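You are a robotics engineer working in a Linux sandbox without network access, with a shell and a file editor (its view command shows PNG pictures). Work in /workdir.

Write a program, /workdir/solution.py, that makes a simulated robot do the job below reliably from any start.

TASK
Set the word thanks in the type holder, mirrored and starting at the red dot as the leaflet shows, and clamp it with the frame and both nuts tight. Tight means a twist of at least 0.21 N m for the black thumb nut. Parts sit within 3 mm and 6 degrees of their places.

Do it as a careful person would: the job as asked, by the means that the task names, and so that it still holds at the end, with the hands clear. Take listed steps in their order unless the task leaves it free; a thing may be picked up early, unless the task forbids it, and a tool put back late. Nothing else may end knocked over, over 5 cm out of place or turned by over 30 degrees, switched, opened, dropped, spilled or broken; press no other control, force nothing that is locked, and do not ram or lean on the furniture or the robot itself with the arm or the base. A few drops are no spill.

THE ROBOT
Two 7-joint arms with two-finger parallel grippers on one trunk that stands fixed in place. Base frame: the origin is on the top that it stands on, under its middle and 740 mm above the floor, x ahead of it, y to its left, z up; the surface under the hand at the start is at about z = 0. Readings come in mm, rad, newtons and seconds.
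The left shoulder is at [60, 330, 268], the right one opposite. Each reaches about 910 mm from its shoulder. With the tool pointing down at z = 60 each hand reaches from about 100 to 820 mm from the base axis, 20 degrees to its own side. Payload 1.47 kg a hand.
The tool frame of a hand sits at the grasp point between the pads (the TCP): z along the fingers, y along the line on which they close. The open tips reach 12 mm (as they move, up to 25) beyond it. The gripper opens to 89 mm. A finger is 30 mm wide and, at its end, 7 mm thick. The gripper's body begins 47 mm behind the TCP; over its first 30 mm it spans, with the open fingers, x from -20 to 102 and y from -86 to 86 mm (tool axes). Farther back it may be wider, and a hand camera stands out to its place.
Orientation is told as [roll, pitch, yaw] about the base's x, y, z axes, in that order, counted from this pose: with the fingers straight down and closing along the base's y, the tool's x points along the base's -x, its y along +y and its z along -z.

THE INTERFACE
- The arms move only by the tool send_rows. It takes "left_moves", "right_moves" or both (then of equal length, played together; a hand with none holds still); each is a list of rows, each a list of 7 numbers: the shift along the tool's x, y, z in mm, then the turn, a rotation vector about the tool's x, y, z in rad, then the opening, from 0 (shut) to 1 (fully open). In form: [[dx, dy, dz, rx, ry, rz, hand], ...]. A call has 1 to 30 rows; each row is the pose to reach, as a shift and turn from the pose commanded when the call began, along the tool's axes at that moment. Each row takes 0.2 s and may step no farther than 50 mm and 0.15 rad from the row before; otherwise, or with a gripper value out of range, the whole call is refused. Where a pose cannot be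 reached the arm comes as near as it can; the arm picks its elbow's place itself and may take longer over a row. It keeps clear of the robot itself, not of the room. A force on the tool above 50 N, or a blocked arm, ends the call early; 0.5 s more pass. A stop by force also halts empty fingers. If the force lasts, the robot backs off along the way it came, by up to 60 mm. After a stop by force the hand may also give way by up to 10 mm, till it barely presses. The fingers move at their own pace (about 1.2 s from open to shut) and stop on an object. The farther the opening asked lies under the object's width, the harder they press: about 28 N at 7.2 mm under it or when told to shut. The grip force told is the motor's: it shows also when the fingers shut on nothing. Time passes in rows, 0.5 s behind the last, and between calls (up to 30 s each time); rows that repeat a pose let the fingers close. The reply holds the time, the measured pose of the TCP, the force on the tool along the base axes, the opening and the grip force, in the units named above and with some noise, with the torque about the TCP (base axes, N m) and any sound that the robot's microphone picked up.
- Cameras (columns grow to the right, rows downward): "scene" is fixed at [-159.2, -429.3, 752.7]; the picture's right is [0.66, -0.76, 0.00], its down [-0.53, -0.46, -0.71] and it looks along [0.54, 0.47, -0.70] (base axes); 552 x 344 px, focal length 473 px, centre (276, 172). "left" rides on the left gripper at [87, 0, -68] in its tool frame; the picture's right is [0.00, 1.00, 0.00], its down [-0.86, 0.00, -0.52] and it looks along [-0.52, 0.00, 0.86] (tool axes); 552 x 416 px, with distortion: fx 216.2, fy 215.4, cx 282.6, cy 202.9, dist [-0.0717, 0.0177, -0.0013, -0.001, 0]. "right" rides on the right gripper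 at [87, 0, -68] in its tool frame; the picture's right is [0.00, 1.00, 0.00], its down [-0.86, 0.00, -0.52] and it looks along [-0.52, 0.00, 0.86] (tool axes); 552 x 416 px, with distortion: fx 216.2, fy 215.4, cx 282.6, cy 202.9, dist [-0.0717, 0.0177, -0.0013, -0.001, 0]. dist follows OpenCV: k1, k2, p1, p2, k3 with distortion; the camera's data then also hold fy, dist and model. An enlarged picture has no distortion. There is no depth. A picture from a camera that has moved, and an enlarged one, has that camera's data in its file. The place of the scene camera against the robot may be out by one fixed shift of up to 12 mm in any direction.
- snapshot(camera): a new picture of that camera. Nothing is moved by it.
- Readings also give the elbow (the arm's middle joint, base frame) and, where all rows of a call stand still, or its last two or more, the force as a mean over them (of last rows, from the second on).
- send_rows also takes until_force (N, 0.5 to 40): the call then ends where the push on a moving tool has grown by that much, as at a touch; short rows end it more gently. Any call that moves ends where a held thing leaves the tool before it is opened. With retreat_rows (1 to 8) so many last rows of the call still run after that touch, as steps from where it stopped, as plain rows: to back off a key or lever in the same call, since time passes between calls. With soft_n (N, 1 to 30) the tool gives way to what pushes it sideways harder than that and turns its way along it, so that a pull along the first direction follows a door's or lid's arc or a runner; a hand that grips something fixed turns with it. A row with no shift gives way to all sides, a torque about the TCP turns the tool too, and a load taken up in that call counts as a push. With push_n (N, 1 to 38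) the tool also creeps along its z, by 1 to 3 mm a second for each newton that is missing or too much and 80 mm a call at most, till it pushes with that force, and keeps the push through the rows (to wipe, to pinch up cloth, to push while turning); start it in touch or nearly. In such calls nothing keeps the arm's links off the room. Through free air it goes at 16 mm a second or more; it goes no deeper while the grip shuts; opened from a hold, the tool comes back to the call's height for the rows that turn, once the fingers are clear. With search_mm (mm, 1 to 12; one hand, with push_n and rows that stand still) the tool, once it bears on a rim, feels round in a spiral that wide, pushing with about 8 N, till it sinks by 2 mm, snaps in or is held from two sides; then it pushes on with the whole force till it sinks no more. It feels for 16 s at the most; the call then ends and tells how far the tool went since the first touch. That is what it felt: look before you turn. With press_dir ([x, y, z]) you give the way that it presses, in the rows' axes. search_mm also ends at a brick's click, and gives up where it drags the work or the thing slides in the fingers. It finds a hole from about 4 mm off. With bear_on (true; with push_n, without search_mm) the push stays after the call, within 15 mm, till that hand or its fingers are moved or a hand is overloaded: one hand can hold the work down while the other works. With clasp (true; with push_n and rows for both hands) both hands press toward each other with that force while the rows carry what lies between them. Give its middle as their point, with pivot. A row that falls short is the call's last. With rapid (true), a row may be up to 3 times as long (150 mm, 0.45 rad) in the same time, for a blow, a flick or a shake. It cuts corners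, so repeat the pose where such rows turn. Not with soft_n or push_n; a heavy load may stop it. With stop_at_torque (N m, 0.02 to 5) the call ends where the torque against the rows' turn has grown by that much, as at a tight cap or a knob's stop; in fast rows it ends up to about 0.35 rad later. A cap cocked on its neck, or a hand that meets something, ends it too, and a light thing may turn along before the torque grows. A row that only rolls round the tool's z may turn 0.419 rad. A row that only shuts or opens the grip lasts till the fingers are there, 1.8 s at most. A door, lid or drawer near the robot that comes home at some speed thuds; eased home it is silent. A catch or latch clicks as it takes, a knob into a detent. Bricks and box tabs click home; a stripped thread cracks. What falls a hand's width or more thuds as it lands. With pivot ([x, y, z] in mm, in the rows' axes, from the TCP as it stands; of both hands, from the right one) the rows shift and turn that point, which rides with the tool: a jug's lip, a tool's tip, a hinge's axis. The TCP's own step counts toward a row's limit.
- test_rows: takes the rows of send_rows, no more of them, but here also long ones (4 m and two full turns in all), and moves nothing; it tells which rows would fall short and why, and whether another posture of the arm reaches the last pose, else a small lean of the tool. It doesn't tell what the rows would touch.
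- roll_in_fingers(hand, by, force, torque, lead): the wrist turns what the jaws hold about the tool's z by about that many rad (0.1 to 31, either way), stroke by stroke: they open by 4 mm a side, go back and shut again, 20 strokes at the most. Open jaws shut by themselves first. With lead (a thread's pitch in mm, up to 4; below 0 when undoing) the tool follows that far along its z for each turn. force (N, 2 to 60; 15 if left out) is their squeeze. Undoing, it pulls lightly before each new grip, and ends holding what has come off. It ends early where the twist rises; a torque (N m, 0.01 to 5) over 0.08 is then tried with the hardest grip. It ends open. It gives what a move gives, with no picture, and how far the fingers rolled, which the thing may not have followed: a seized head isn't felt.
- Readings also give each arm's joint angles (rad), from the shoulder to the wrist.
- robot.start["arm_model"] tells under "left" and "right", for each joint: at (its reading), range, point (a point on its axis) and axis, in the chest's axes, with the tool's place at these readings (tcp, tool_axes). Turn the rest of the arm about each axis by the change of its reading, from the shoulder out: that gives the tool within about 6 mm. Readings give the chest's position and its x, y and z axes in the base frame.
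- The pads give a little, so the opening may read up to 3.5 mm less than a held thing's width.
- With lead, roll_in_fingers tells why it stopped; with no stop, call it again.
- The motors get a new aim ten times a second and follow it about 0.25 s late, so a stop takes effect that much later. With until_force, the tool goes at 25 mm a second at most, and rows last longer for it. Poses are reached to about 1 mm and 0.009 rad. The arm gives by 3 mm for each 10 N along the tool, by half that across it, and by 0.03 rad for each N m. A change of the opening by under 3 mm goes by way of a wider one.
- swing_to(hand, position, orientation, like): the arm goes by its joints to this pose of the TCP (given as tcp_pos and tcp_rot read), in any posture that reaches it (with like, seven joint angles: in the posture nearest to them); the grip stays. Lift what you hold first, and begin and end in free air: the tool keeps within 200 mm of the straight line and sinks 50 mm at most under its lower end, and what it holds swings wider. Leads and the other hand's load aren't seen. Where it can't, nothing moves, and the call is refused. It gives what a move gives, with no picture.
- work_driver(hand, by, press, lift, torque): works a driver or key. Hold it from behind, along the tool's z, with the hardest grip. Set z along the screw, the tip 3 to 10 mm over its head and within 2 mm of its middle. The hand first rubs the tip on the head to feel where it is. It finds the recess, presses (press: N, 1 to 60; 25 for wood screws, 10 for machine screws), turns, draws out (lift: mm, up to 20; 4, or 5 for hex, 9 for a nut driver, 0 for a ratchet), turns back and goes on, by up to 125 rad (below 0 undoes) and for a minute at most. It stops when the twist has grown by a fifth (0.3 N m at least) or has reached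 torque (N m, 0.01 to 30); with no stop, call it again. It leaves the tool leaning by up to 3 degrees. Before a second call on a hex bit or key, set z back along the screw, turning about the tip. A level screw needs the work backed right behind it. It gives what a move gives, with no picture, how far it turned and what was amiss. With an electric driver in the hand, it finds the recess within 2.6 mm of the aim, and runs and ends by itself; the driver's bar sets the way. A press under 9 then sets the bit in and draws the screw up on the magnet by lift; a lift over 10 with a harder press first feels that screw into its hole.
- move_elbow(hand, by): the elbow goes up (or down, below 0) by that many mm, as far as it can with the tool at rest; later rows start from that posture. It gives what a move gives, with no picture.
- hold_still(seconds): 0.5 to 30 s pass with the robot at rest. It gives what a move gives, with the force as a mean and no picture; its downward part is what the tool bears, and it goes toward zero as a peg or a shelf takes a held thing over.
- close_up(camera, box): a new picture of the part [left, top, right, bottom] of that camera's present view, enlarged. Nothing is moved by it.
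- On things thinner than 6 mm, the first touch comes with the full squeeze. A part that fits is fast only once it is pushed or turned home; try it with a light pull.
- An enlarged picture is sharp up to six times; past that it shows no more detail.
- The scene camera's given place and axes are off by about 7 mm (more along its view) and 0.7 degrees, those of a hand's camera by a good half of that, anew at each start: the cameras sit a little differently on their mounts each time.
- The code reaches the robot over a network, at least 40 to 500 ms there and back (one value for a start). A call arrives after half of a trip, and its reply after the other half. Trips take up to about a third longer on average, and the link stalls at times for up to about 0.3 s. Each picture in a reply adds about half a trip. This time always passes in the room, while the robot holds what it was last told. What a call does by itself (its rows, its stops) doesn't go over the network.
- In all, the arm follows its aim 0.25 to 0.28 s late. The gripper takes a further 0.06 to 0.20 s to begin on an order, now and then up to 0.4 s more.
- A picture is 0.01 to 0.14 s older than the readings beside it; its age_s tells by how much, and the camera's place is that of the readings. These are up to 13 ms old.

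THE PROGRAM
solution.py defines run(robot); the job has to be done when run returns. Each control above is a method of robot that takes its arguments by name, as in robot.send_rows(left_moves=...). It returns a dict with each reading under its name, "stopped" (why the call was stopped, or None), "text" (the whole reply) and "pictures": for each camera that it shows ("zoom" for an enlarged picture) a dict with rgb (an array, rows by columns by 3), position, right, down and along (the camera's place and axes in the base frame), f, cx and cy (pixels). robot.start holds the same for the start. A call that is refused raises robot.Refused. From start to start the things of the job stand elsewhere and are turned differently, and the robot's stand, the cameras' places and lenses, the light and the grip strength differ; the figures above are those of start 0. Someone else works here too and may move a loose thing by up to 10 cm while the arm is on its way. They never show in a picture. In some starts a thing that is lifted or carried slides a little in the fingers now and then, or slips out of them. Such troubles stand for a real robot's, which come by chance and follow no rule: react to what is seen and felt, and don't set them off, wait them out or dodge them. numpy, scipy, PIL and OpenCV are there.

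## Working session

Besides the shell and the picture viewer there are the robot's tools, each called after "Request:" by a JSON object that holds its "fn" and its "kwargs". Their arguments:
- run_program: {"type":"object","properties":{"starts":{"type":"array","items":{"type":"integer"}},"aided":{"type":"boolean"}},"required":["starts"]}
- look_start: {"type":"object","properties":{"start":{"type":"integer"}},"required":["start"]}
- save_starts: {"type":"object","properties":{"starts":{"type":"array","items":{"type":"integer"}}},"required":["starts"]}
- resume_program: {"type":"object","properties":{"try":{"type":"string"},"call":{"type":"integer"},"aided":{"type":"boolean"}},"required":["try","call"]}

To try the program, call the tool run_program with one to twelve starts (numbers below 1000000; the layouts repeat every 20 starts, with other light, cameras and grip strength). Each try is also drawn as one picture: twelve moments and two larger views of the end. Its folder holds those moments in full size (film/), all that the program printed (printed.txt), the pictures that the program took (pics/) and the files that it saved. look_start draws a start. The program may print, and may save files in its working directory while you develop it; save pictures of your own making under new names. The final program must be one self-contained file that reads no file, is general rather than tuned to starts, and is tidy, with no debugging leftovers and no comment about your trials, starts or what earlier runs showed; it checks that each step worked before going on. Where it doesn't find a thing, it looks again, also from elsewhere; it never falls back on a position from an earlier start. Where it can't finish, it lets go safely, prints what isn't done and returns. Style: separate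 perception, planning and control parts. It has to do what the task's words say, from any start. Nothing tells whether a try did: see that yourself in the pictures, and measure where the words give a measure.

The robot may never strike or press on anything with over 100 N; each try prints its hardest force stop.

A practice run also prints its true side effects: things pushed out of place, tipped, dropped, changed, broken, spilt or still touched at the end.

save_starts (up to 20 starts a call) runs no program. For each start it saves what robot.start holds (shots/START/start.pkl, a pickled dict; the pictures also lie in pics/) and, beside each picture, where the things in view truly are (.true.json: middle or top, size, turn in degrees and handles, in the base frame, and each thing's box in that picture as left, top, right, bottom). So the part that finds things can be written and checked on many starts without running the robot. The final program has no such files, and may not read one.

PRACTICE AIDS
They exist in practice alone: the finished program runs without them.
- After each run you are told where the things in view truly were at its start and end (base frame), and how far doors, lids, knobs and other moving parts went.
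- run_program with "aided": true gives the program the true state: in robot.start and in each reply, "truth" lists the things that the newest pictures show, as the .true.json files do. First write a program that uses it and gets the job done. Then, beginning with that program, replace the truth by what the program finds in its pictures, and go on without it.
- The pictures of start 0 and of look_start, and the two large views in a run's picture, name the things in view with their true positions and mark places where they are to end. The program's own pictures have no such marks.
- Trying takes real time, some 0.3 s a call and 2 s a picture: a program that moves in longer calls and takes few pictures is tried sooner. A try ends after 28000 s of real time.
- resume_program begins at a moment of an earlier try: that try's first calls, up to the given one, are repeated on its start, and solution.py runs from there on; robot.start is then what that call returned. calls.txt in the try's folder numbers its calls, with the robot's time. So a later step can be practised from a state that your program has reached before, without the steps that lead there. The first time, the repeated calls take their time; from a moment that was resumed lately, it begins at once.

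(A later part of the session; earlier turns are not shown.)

View /workdir/dev/m.png

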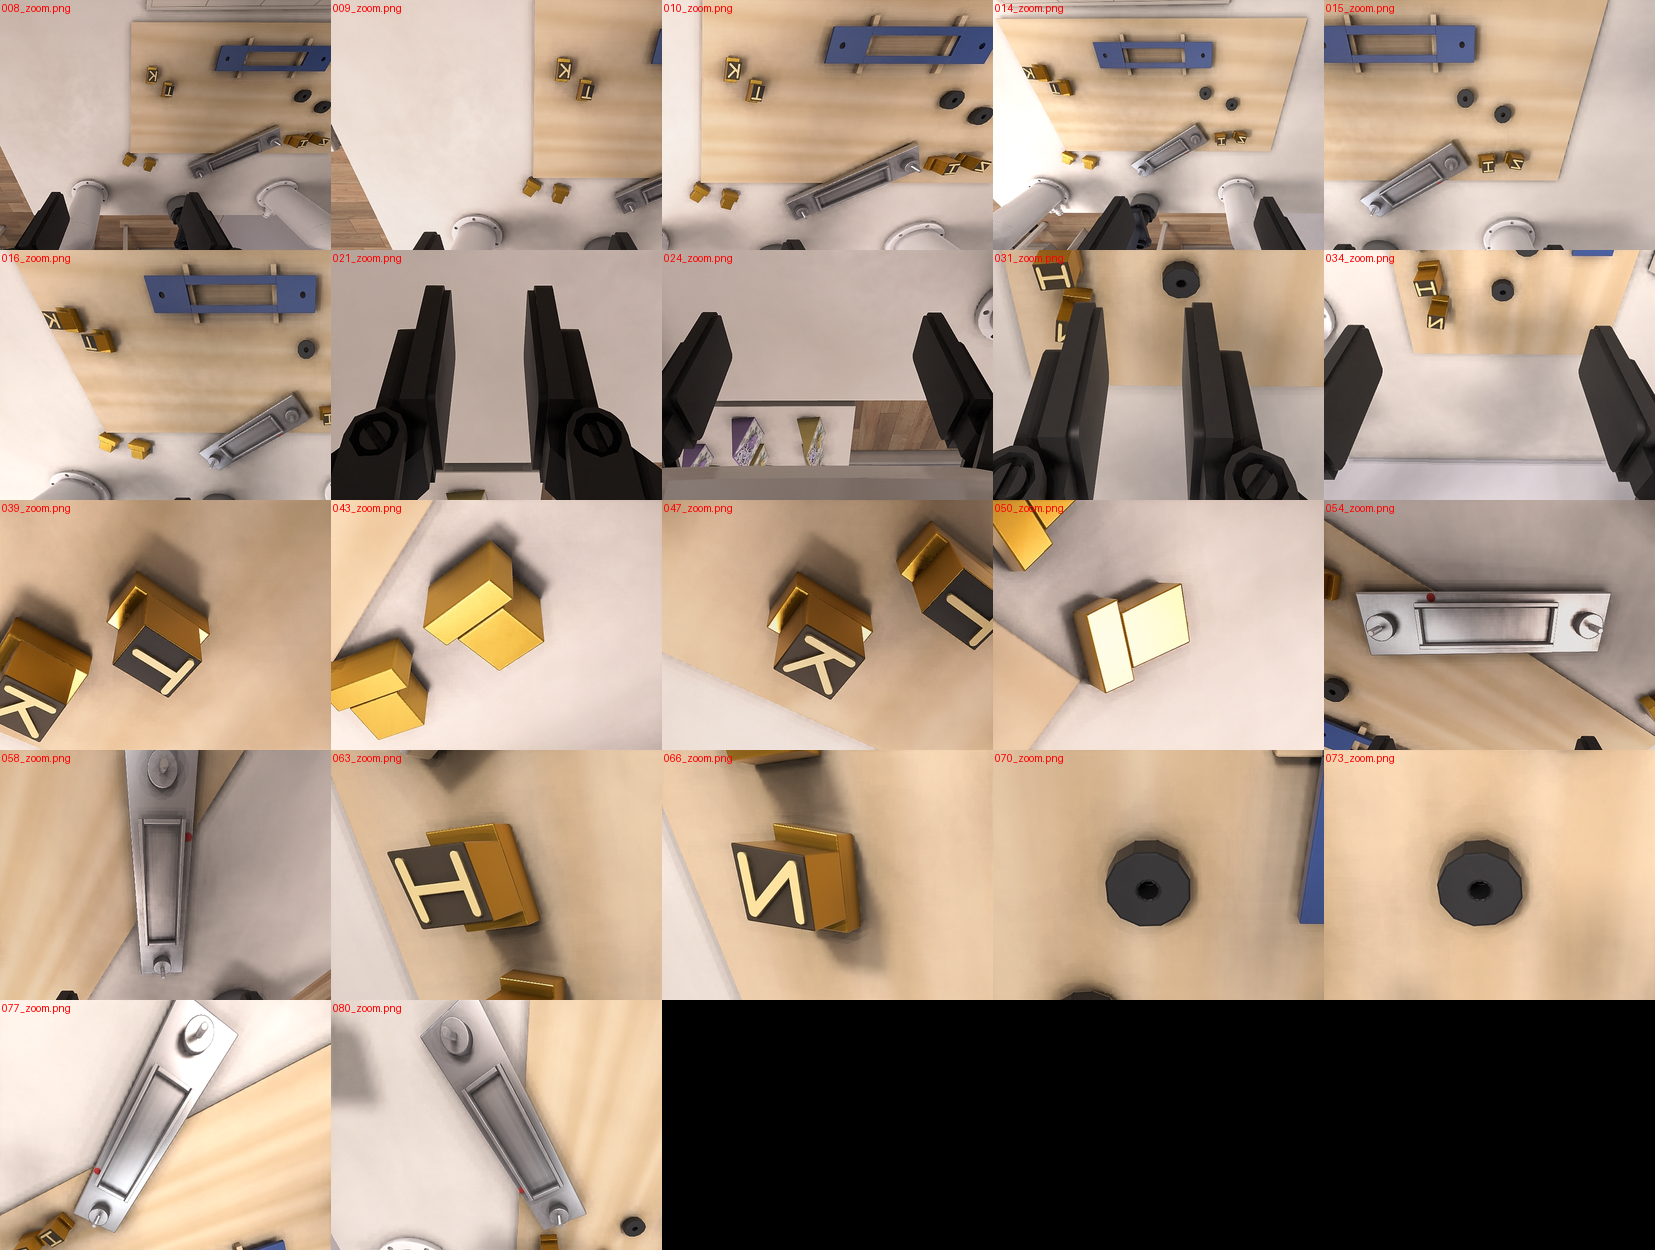

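```bash
cd /workdir && ls -la . src dev runs && cat src/a_base.py src/b_shapes.py
```

```text
.:
total 76
drwxr-xr-x  8 agent agent  4096 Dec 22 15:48 .
drwxr-xr-x 22 root  root   4096 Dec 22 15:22 ..
drwxr-xr-x  2 agent agent  4096 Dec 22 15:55 dev
drwxr-xr-x  2 agent agent  4096 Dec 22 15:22 pics
drwxr-xr-x 11 agent agent  4096 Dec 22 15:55 runs
drwxr-xr-x 22 agent agent  4096 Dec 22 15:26 shots
-rw-r--r--  1 agent agent 37818 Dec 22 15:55 solution.py
drwxr-xr-x  2 agent agent  4096 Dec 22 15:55 src
drwxr-xr-x  3 agent agent  4096 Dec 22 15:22 start0

dev:
total 8612
drwxr-xr-x 2 agent agent    4096 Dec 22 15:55 .
drwxr-xr-x 8 agent agent    4096 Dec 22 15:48 ..
-rw-r--r-- 1 agent agent     885 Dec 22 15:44 P1.pkl
-rw-r--r-- 1 agent agent    2538 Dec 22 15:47 P2.pkl
-rw-r--r-- 1 agent agent    3565 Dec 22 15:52 P5.pkl
-rw-r--r-- 1 agent agent    3703 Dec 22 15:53 P6.pkl
-rw-r--r-- 1 agent agent    2920 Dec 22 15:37 base0.py
-rw-r--r-- 1 agent agent    2215 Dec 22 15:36 cal0.py
-rw-r--r-- 1 agent agent    1284 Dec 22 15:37 cal1.py
-rw-r--r-- 1 agent agent     578 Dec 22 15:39 cal2.py
-rw-r--r-- 1 agent agent     501 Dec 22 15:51 he.pkl
-rw-r--r-- 1 agent agent 2117249 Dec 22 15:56 m.png
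-rw-r--r-- 1 agent agent 1278607 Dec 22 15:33 m2.png
-rw-r--r-- 1 agent agent    5189 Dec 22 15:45 meas.py
-rw-r--r-- 1 agent agent    1441 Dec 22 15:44 meas1.py
-rw-r--r-- 1 agent agent     770 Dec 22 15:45 meas2.py
-rw-r--r-- 1 agent agent    3368 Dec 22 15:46 meas3.py
-rw-r--r-- 1 agent agent    1619 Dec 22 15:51 meas4.py
-rw-r--r-- 1 agent agent    2979 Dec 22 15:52 meas5.py
-rw-r--r-- 1 agent agent    2967 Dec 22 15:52 meas6.py
-rw-r--r-- 1 agent agent     607 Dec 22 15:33 mont.py
-rw-r--r-- 1 agent agent 1566886 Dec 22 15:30 scenes0.png
-rw-r--r-- 1 agent agent 1615231 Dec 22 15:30 scenes1.png
-rw-r--r-- 1 agent agent 1578693 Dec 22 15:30 scenes2.png
-rw-r--r-- 1 agent agent  552810 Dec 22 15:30 scenes3.png
-rw-r--r-- 1 agent agent     507 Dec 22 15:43 show.py
-rw-r--r-- 1 agent agent     881 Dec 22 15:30 survey.py
-rw-r--r-- 1 agent agent    3157 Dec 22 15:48 x_collect.py
-rw-r--r-- 1 agent agent    2781 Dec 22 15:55 x_collect2.py

runs:
total 44
drwxr-xr-x 11 agent agent 4096 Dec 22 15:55 .
drwxr-xr-x  8 agent agent 4096 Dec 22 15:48 ..
drwxr-xr-x  3 agent agent 4096 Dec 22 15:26 002_start1
drwxr-xr-x  4 agent agent 4096 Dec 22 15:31 003_start0
drwxr-xr-x  4 agent agent 4096 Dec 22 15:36 004_start0
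drwxr-xr-x  4 agent agent 4096 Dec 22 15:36 004_start2
drwxr-xr-x  4 agent agent 4096 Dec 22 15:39 005_start0
drwxr-xr-x  4 agent agent 4096 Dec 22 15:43 006_start0
drwxr-xr-x  4 agent agent 4096 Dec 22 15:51 007_start0
drwxr-xr-x  4 agent agent 4096 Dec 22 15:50 007_start6
drwxr-xr-x  4 agent agent 4096 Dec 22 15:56 008_start14

src:
total 52
drwxr-xr-x 2 agent agent  4096 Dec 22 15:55 .
drwxr-xr-x 8 agent agent  4096 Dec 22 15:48 ..
-rw-r--r-- 1 agent agent  2501 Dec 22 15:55 a_base.py
-rw-r--r-- 1 agent agent 11274 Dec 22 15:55 b_shapes.py
-rw-r--r-- 1 agent agent 13452 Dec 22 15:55 c_see.py
-rw-r--r-- 1 agent agent  4471 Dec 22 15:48 d_arm.py
-rw-r--r-- 1 agent agent  3339 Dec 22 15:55 f_hand.py
"""Sets the word THANKS in a type holder and clamps it with the frame and two thumb nuts.

Perception fits edge models of the parts to enlarged pictures of the hand cameras.
Planning picks views, grips and paths that the arms reach and that touch nothing else.
Control moves the hands by sight and touch and checks each step before the next one.
Lengths are in mm, forces in N; poses are 4 x 4 matrices in the base frame.
"""
import itertools
from dataclasses import dataclass
from functools import lru_cache

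import cv2
import numpy as np
from scipy.spatial.transform import Rotation


# ======================================================================================
# Rigid motions
# ======================================================================================

def rigid(axes=np.eye(3), origin=(0, 0, 0)):
    pose = np.eye(4)
    pose[:3, :3], pose[:3, 3] = axes, origin
    return pose


def shift(x=0.0, y=0.0, z=0.0):
    return rigid(origin=(x, y, z))


def spin(vector):
    """The rotation matrix of a rotation vector."""
    return cv2.Rodrigues(np.asarray(vector, float))[0]


def turn(axis, degrees):
    return rigid(spin(np.radians(degrees) * np.eye(3)["xyz".index(axis)]))


def inverse(pose):
    return rigid(pose[:3, :3].T, -pose[:3, :3].T @ pose[:3, 3])


def moved(pose, points):
    return np.asarray(points, float) @ pose[:3, :3].T + pose[:3, 3]


def from_step(step):
    """The pose of six numbers: a shift and a rotation vector."""
    return rigid(spin(step[3:]), step[:3])


def to_step(pose):
    return np.r_[pose[:3, 3], Rotation.from_matrix(pose[:3, :3]).as_rotvec()]


def between(first, second, share):
    return first @ from_step(share * to_step(inverse(first) @ second))


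def length(vectors):
    return np.linalg.norm(vectors, axis=-1)


def unit(vectors):
    return vectors / (length(vectors)[..., None] + 1e-12)


def angle(first, second):
    return np.degrees(np.arccos(np.clip(np.dot(first, second), -1, 1)))


def swing(first, second):
    """The shortest rotation vector that turns one direction into another."""
    return unit(np.cross(first, second)) * np.radians(angle(first, second))


def apart(first, second):
    """The distance (mm) and the angle (degrees) between two poses."""
    step = to_step(inverse(first) @ second)
    return length(step[:3]), np.degrees(length(step[3:]))


UP = np.array([0.0, 0.0, 1.0])
DOWN = turn("y", 180)  # the tool's axes at orientation zero


def tilt(pose):
    return angle(pose[:3, 2], UP)


# ======================================================================================
# The shapes of the parts and of the hand
# ======================================================================================

class Solid:
    """A convex prism over a counter-clockwise polygon."""

    def __init__(self, polygon, bottom, top):
        sides = unit(np.roll(polygon, -1, 0) - polygon)[:, ::-1] * (1, -1)
        self.normals = np.r_[at_height(sides, 0), [UP, -UP]]
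        self.offsets = np.r_[(sides * polygon).sum(1), top, -bottom]
        self.corners = np.r_[at_height(polygon, bottom), at_height(polygon, top)]

    def distance(self, points):
        return (points @ self.normals.T - self.offsets).max(-1)

    def hides(self, points, eye, margin):
        """Which of the points cannot be seen from the eye."""
        rates = (eye - points) @ self.normals.T
        crossings = (self.offsets + margin - points @ self.normals.T) / np.where(rates == 0, 1e-9, rates)
        enters = np.where(rates < 0, crossings, 0).max(1).clip(0)
        return enters < np.where(rates >= 0, crossings, 1).min(1).clip(max=1)

    def cloud(self, spacing):
        """Points on the solid's skin."""
        spans = zip(self.corners.min(0), self.corners.max(0))
        points = grid(*(np.linspace(a, b, int((b - a) / spacing) + 2) for a, b in spans))
        return np.r_[self.corners, points[abs(self.distance(points) + 1) < 1.01]]


def grid(*axes):
    return np.stack(np.meshgrid(*axes, indexing="ij"), -1).reshape(-1, len(axes)).astype(float)


def at_height(points, z):
    return np.c_[points, np.full(len(points), float(z))]


def rectangle(half_x, half_y, x=0.0, y=0.0):
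    return np.array([(-1, -1), (1, -1), (1, 1), (-1, 1)]) * (half_x, half_y) + (x, y)


def ring(radius, sides, x=0.0, y=0.0):
    angles = np.arange(sides) * 2 * np.pi / sides
    return np.c_[x + radius * np.cos(angles), y + radius * np.sin(angles)]


def edge(start, end, spacing, outward=UP, rounding=0.0, crease=1.0):
    """Samples of an edge: place, direction, outward diagonal, radius of its rounding and
    its weight where it shows as a crease rather than as an outline."""
    start, end = np.array(start, float), np.array(end, float)
    count = max(1, round(length(end - start) / spacing))
    places = start + (np.arange(count)[:, None] + 0.8) / (count + 0.6) * (end - start)
    return np.c_[places, np.tile(np.r_[unit(end - start), outward, rounding, crease], (count, 1))]


def rim(polygon, z, spacing, rounding=0.0, crease=1.0, facing=1):
    """The edges round a level face; a clockwise polygon is a hole."""
    corners = at_height(polygon, z)
    return np.vstack([edge(a, b, spacing, unit(np.cross(unit(b - a), UP) + facing * UP), rounding, crease)
                      for a, b in zip(corners, np.roll(corners, -1, 0))])


def uprights(polygon, bottom, top, spacing, rounding=0.0, crease=0.3):
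    outward = unit(unit(polygon - np.roll(polygon, 1, 0)) + unit(polygon - np.roll(polygon, -1, 0)))
    return np.vstack([edge((*corner, bottom), (*corner, top), spacing, (*out, 0), rounding, crease)
                      for corner, out in zip(polygon, outward)])


class Shape:
    """A part in its own frame: edges to fit, solids, and dabs (colour, places, normal)."""

    def __init__(self, name, edges, solids, dabs=(), spacing=4.0):
        self.name, self.edges, self.solids, self.dabs = name, np.vstack(edges), solids, dabs
        corners = np.vstack([solid.corners for solid in solids] or [self.edges[:, :3]])
        self.corners = grid(*zip(corners.min(0), corners.max(0)))
        self.middle = self.corners.mean(0)
        self.radius = length(self.corners[0] - self.middle)
        self.cloud = np.vstack([solid.cloud(spacing) for solid in solids] or [self.corners])


@dataclass(eq=False)
class Part:
    """A shape at a pose."""

    shape: Shape
    pose: np.ndarray

    @property
    def middle(self):
        return moved(self.pose, self.shape.middle)

    @property
    def corners(self):
        return moved(self.pose, self.shape.corners)

    def distance(self, points):
        local = moved(inverse(self.pose), points)
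        return np.min([solid.distance(local) for solid in self.shape.solids], 0)

    def hides(self, points, eye, margin):
        back = inverse(self.pose)
        points, eye = moved(back, points), moved(back, eye)
        return np.any([solid.hides(points, eye, margin) for solid in self.shape.solids], 0)


# A type: x across the letter, y toward the letter's top, z from its foot to its face.
WORD = "THANKS"
HALF_TURN_LETTERS = "HNS"
TYPE_WIDTH = dict(T=18.0, H=24.0, A=22.5, N=21.0, K=19.5, S=16.5)
TYPE_DEPTH, TYPE_HEIGHT, LETTER_HEIGHT = 22.0, 34.0, 35.2
FOOT_DEPTH, FOOT_HEIGHT = 32.0, 12.0
STROKE_RADIUS = 1.39
S_BOW = [(-4.1, 5.9), (-2.3, 7.3), (0, 7.75), (2.4, 7.25), (4.1, 5.8), (4.7, 3.8), (3.95, 1.8), (2, 0.45)]
STROKES = dict(
    T=[[(-6.5, 7.7), (6.5, 7.7)], [(0, 7.7), (0, -7.7)]],
    H=[[(-8.5, -7.7), (-8.5, 7.7)], [(8.5, -7.7), (8.5, 7.7)], [(-8.5, 0), (8.5, 0)]],
    A=[[(-7.7, -7.7), (0, 7.7), (7.7, -7.7)], [(-5, -2.4), (5, -2.4)]],
    N=[[(-7, 7.7), (-7, -7.7), (7, 7.7), (7, -7.7)]],
    K=[[(6.25, 7.7), (6.25, -7.7)], [(6.25, -1.4), (-6.25, 7.7)], [(1.9, 1.8), (-6.25, -7.7)]],
    S=[S_BOW + [(-x, -y) for x, y in S_BOW[::-1]]])


def type_shape(letter):
    half = TYPE_WIDTH[letter] / 2
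    body, foot = rectangle(half, TYPE_DEPTH / 2), rectangle(half, FOOT_DEPTH / 2)
    strokes = [at_height(np.array(pair), LETTER_HEIGHT)
               for line in STROKES[letter] for pair in zip(line, line[1:])]

    def off_strokes(points):
        return np.min([length((points - a - np.outer(((points - a) @ (b - a) / length(b - a) ** 2)
                                                     .clip(0, 1), b - a))[:, :2]) for a, b in strokes], 0)

    outline = np.vstack([edge(a + side, b + side, 1.2) for a, b in strokes
                         for side in np.outer((-1, 1), np.cross(unit(b - a), UP)) * STROKE_RADIUS])
    face = grid(np.arange(1.2 - half, half - 1, 1.2), np.arange(-9.6, 10, 1.2), [LETTER_HEIGHT])
    dabs = [("cream", face[off_strokes(face) < 0.8], UP),
            ("black", face[off_strokes(face) > 2.4][::2] - (0, 0, 0.6), UP),
            ("brass", grid((-6, -2, 2, 6), np.arange(-14, 15, 4), [0]), -UP)]
    for side in (-1, 1):
        dabs += [("brass", grid([side * half], (-8, -3, 3, 8), np.arange(3, 32, 4)), (side, 0, 0)),
                 ("brass", grid((-6, -2, 2, 6), [side * TYPE_DEPTH / 2], (16, 21, 26, 31)), (0, side, 0))]
    edges = [outline[off_strokes(outline[:, :3]) > STROKE_RADIUS - 0.1],
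             rim(body, TYPE_HEIGHT, 2, 0.5), uprights(body, FOOT_HEIGHT, TYPE_HEIGHT, 2, 0.5),
             rim(foot, FOOT_HEIGHT, 2, 0.5, 0.3), uprights(foot, 0, FOOT_HEIGHT, 2, 0.5),
             rim(foot, 0, 2, 0.5, 0.3, facing=-1)]
    return Shape(letter, edges, [Solid(body, 0, TYPE_HEIGHT), Solid(foot, 0, FOOT_HEIGHT)], dabs)


# The holder: x toward the end with the red dot, y toward the letters' tops, z from its underside.
PLATE_TOP, WALL_TOP, BOSS_TOP, STUD_TOP, STUD_X = 12.0, 20.0, 24.0, 43.0, 100.0
RED_DOT = np.array([52.3, -26.0, 12.3])
ROW_START = 61.25


def holder_shape():
    plate, walls = rectangle(120, 30), rectangle(67.5, 21.5)
    edges = [rim(plate, PLATE_TOP, 3, 1.2, 0.4), rim(walls, WALL_TOP, 3, 0.5, 0.7),
             rim(rectangle(63.6, 18.3), WALL_TOP, 3, crease=0.7)]
    solids = [Solid(plate, 0, PLATE_TOP)]
    for side in (-1, 1):
        x = side * STUD_X
        edges += [rim(ring(12, 36, x), BOSS_TOP, 3, 0.7), rim(ring(2, 12, x), STUD_TOP, 3)]
        solids += [Solid(ring(12, 12, x), 0, BOSS_TOP), Solid(ring(3.2, 8, x), 0, STUD_TOP),
                   Solid(rectangle(67.5, 2.5, y=side * 19), 0, WALL_TOP),
                   Solid(rectangle(2.8, 21.5, x=side * 64.7), 0, WALL_TOP)]
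    return Shape("holder", edges, solids, [("steel", grid(np.arange(-80, 81, 10), (-26, 26), [PLATE_TOP]), UP)])


FRAME_WIDTH, FRAME_HEIGHT = 44.0, 5.0


def frame_shape():
    outer, window = rectangle(118, FRAME_WIDTH / 2), rectangle(61.6, 12)[::-1]
    edges, solids = [], []
    for polygon in (outer, window, ring(3.7, 14, -STUD_X)[::-1], ring(3.7, 14, STUD_X)[::-1]):
        edges += [rim(polygon, FRAME_HEIGHT, 3, 0.4, 0.2), rim(polygon, 0, 3, 0.4, 0.2, facing=-1)]
    for side in (-1, 1):
        solids += [Solid(rectangle(118, 5, y=side * 17), 0, FRAME_HEIGHT),
                   Solid(rectangle(28.2, 22, x=side * 89.8), 0, FRAME_HEIGHT)]
    return Shape("frame", edges, solids, [("blue", grid(np.arange(-110, 111, 10), (-17, 17), [FRAME_HEIGHT]), UP)])


NUT_FLATS, NUT_HEIGHT = 27.3, 14.0


def nut_shape():
    outer = ring(NUT_FLATS / 2 / np.cos(np.pi / 12), 12)
    edges = [rim(outer, NUT_HEIGHT, 1.5, 0.8, 0.4), uprights(outer, 2, NUT_HEIGHT - 1, 1.5, crease=0),
             rim(ring(3.3, 12)[::-1], NUT_HEIGHT - 0.3, 2, crease=0.7), rim(outer, 1, 3, 0.8, 0.4, facing=-1)]
    dabs = [("black", at_height(ring(9, 12), z), normal) for z, normal in ((0, -UP), (NUT_HEIGHT, UP))]
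    dabs += [("black", np.array([(*corner, 7.0)]), unit(np.r_[corner, 0])) for corner in outer]
    return Shape("nut", edges, [Solid(outer, 0, NUT_HEIGHT)], dabs)


BOARD_HALF, BOARD_TOP = np.array([145.0, 300.0]), 8.0


def board_shape():
    outline = rectangle(*BOARD_HALF)
    return Shape("board", [rim(outline, BOARD_TOP, 8)], [Solid(outline, 0, BOARD_TOP)])


TYPES = {letter: type_shape(letter) for letter in WORD}
HOLDER, FRAME, NUT, BOARD = holder_shape(), frame_shape(), nut_shape(), board_shape()

FULL_GAP, FINGER_HALF = 89.0, 16.0
FINGER_GAPS = (0, 22, 44.7, 66.6, 88.8)


def tip_reach(gap):
    """How far the finger tips stand beyond the TCP."""
    return float(np.interp(gap, FINGER_GAPS, (24.02, 24.85, 23.19, 19.12, 11.86)))


def finger_outline(gap):
    """The edges of the fingers that the hand's own camera sees against the background."""
    pad, tip = gap / 2 + np.interp(gap, FINGER_GAPS, (-0.92, 0.24, 0.53, 0.71, 0.81)), tip_reach(gap)
    lines = [((14.93, 2.7, 1.27), (14.93, 6.3, 1.27), 0.4), ((14.93, 6.97, 2.3), (14.93, 6.97, 13), 1),
             ((-11, 0, 0), (11, 0, 0), 1.5), ((-15.99, 0, 6), (-15.99, 0, 35), 1.5)]
    if gap < 30:
        lines += [((6.65, 10, 10.32), (6.65, 13, 10.32), 0.4), ((6.65, 14.09, 11.3), (6.65, 14.09, 25), 1.2)]
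    return Shape("fingers", [edge(*[(x, side * (pad + out), tip - back) for x, out, back in ends], spacing)
                             for *ends, spacing in lines for side in (-1, 1)], [])


@lru_cache(maxsize=None)
def hand_shape(gap):
    """The fingers, their links, the gripper's body and the camera, in the tool's frame."""
    tip = tip_reach(gap)
    blocks = [(FINGER_HALF, 0, 7.5, 0, 44), (8, 7, 15, 10, 44), (15, 1, 22, 38, 58), (15, 1, 32, 52, 70),
              (15, -5, 42, 62, 100)]
    solids = [Solid(rectangle(half, (far - near) / 2, y=side * (gap + near + far) / 2), tip - top, tip - end)
              for half, near, far, end, top in blocks for side in (-1, 1)]
    solids += [Solid(rectangle(20, 45), -77, -47), Solid(rectangle(42, 55), -260, -77),
               Solid(rectangle(36, 23, x=78), -105, -72), Solid(rectangle(3, 23, x=103), -72, -55)]
    return Shape("hand", [np.zeros((0, 11))], solids, spacing=8.0)
```

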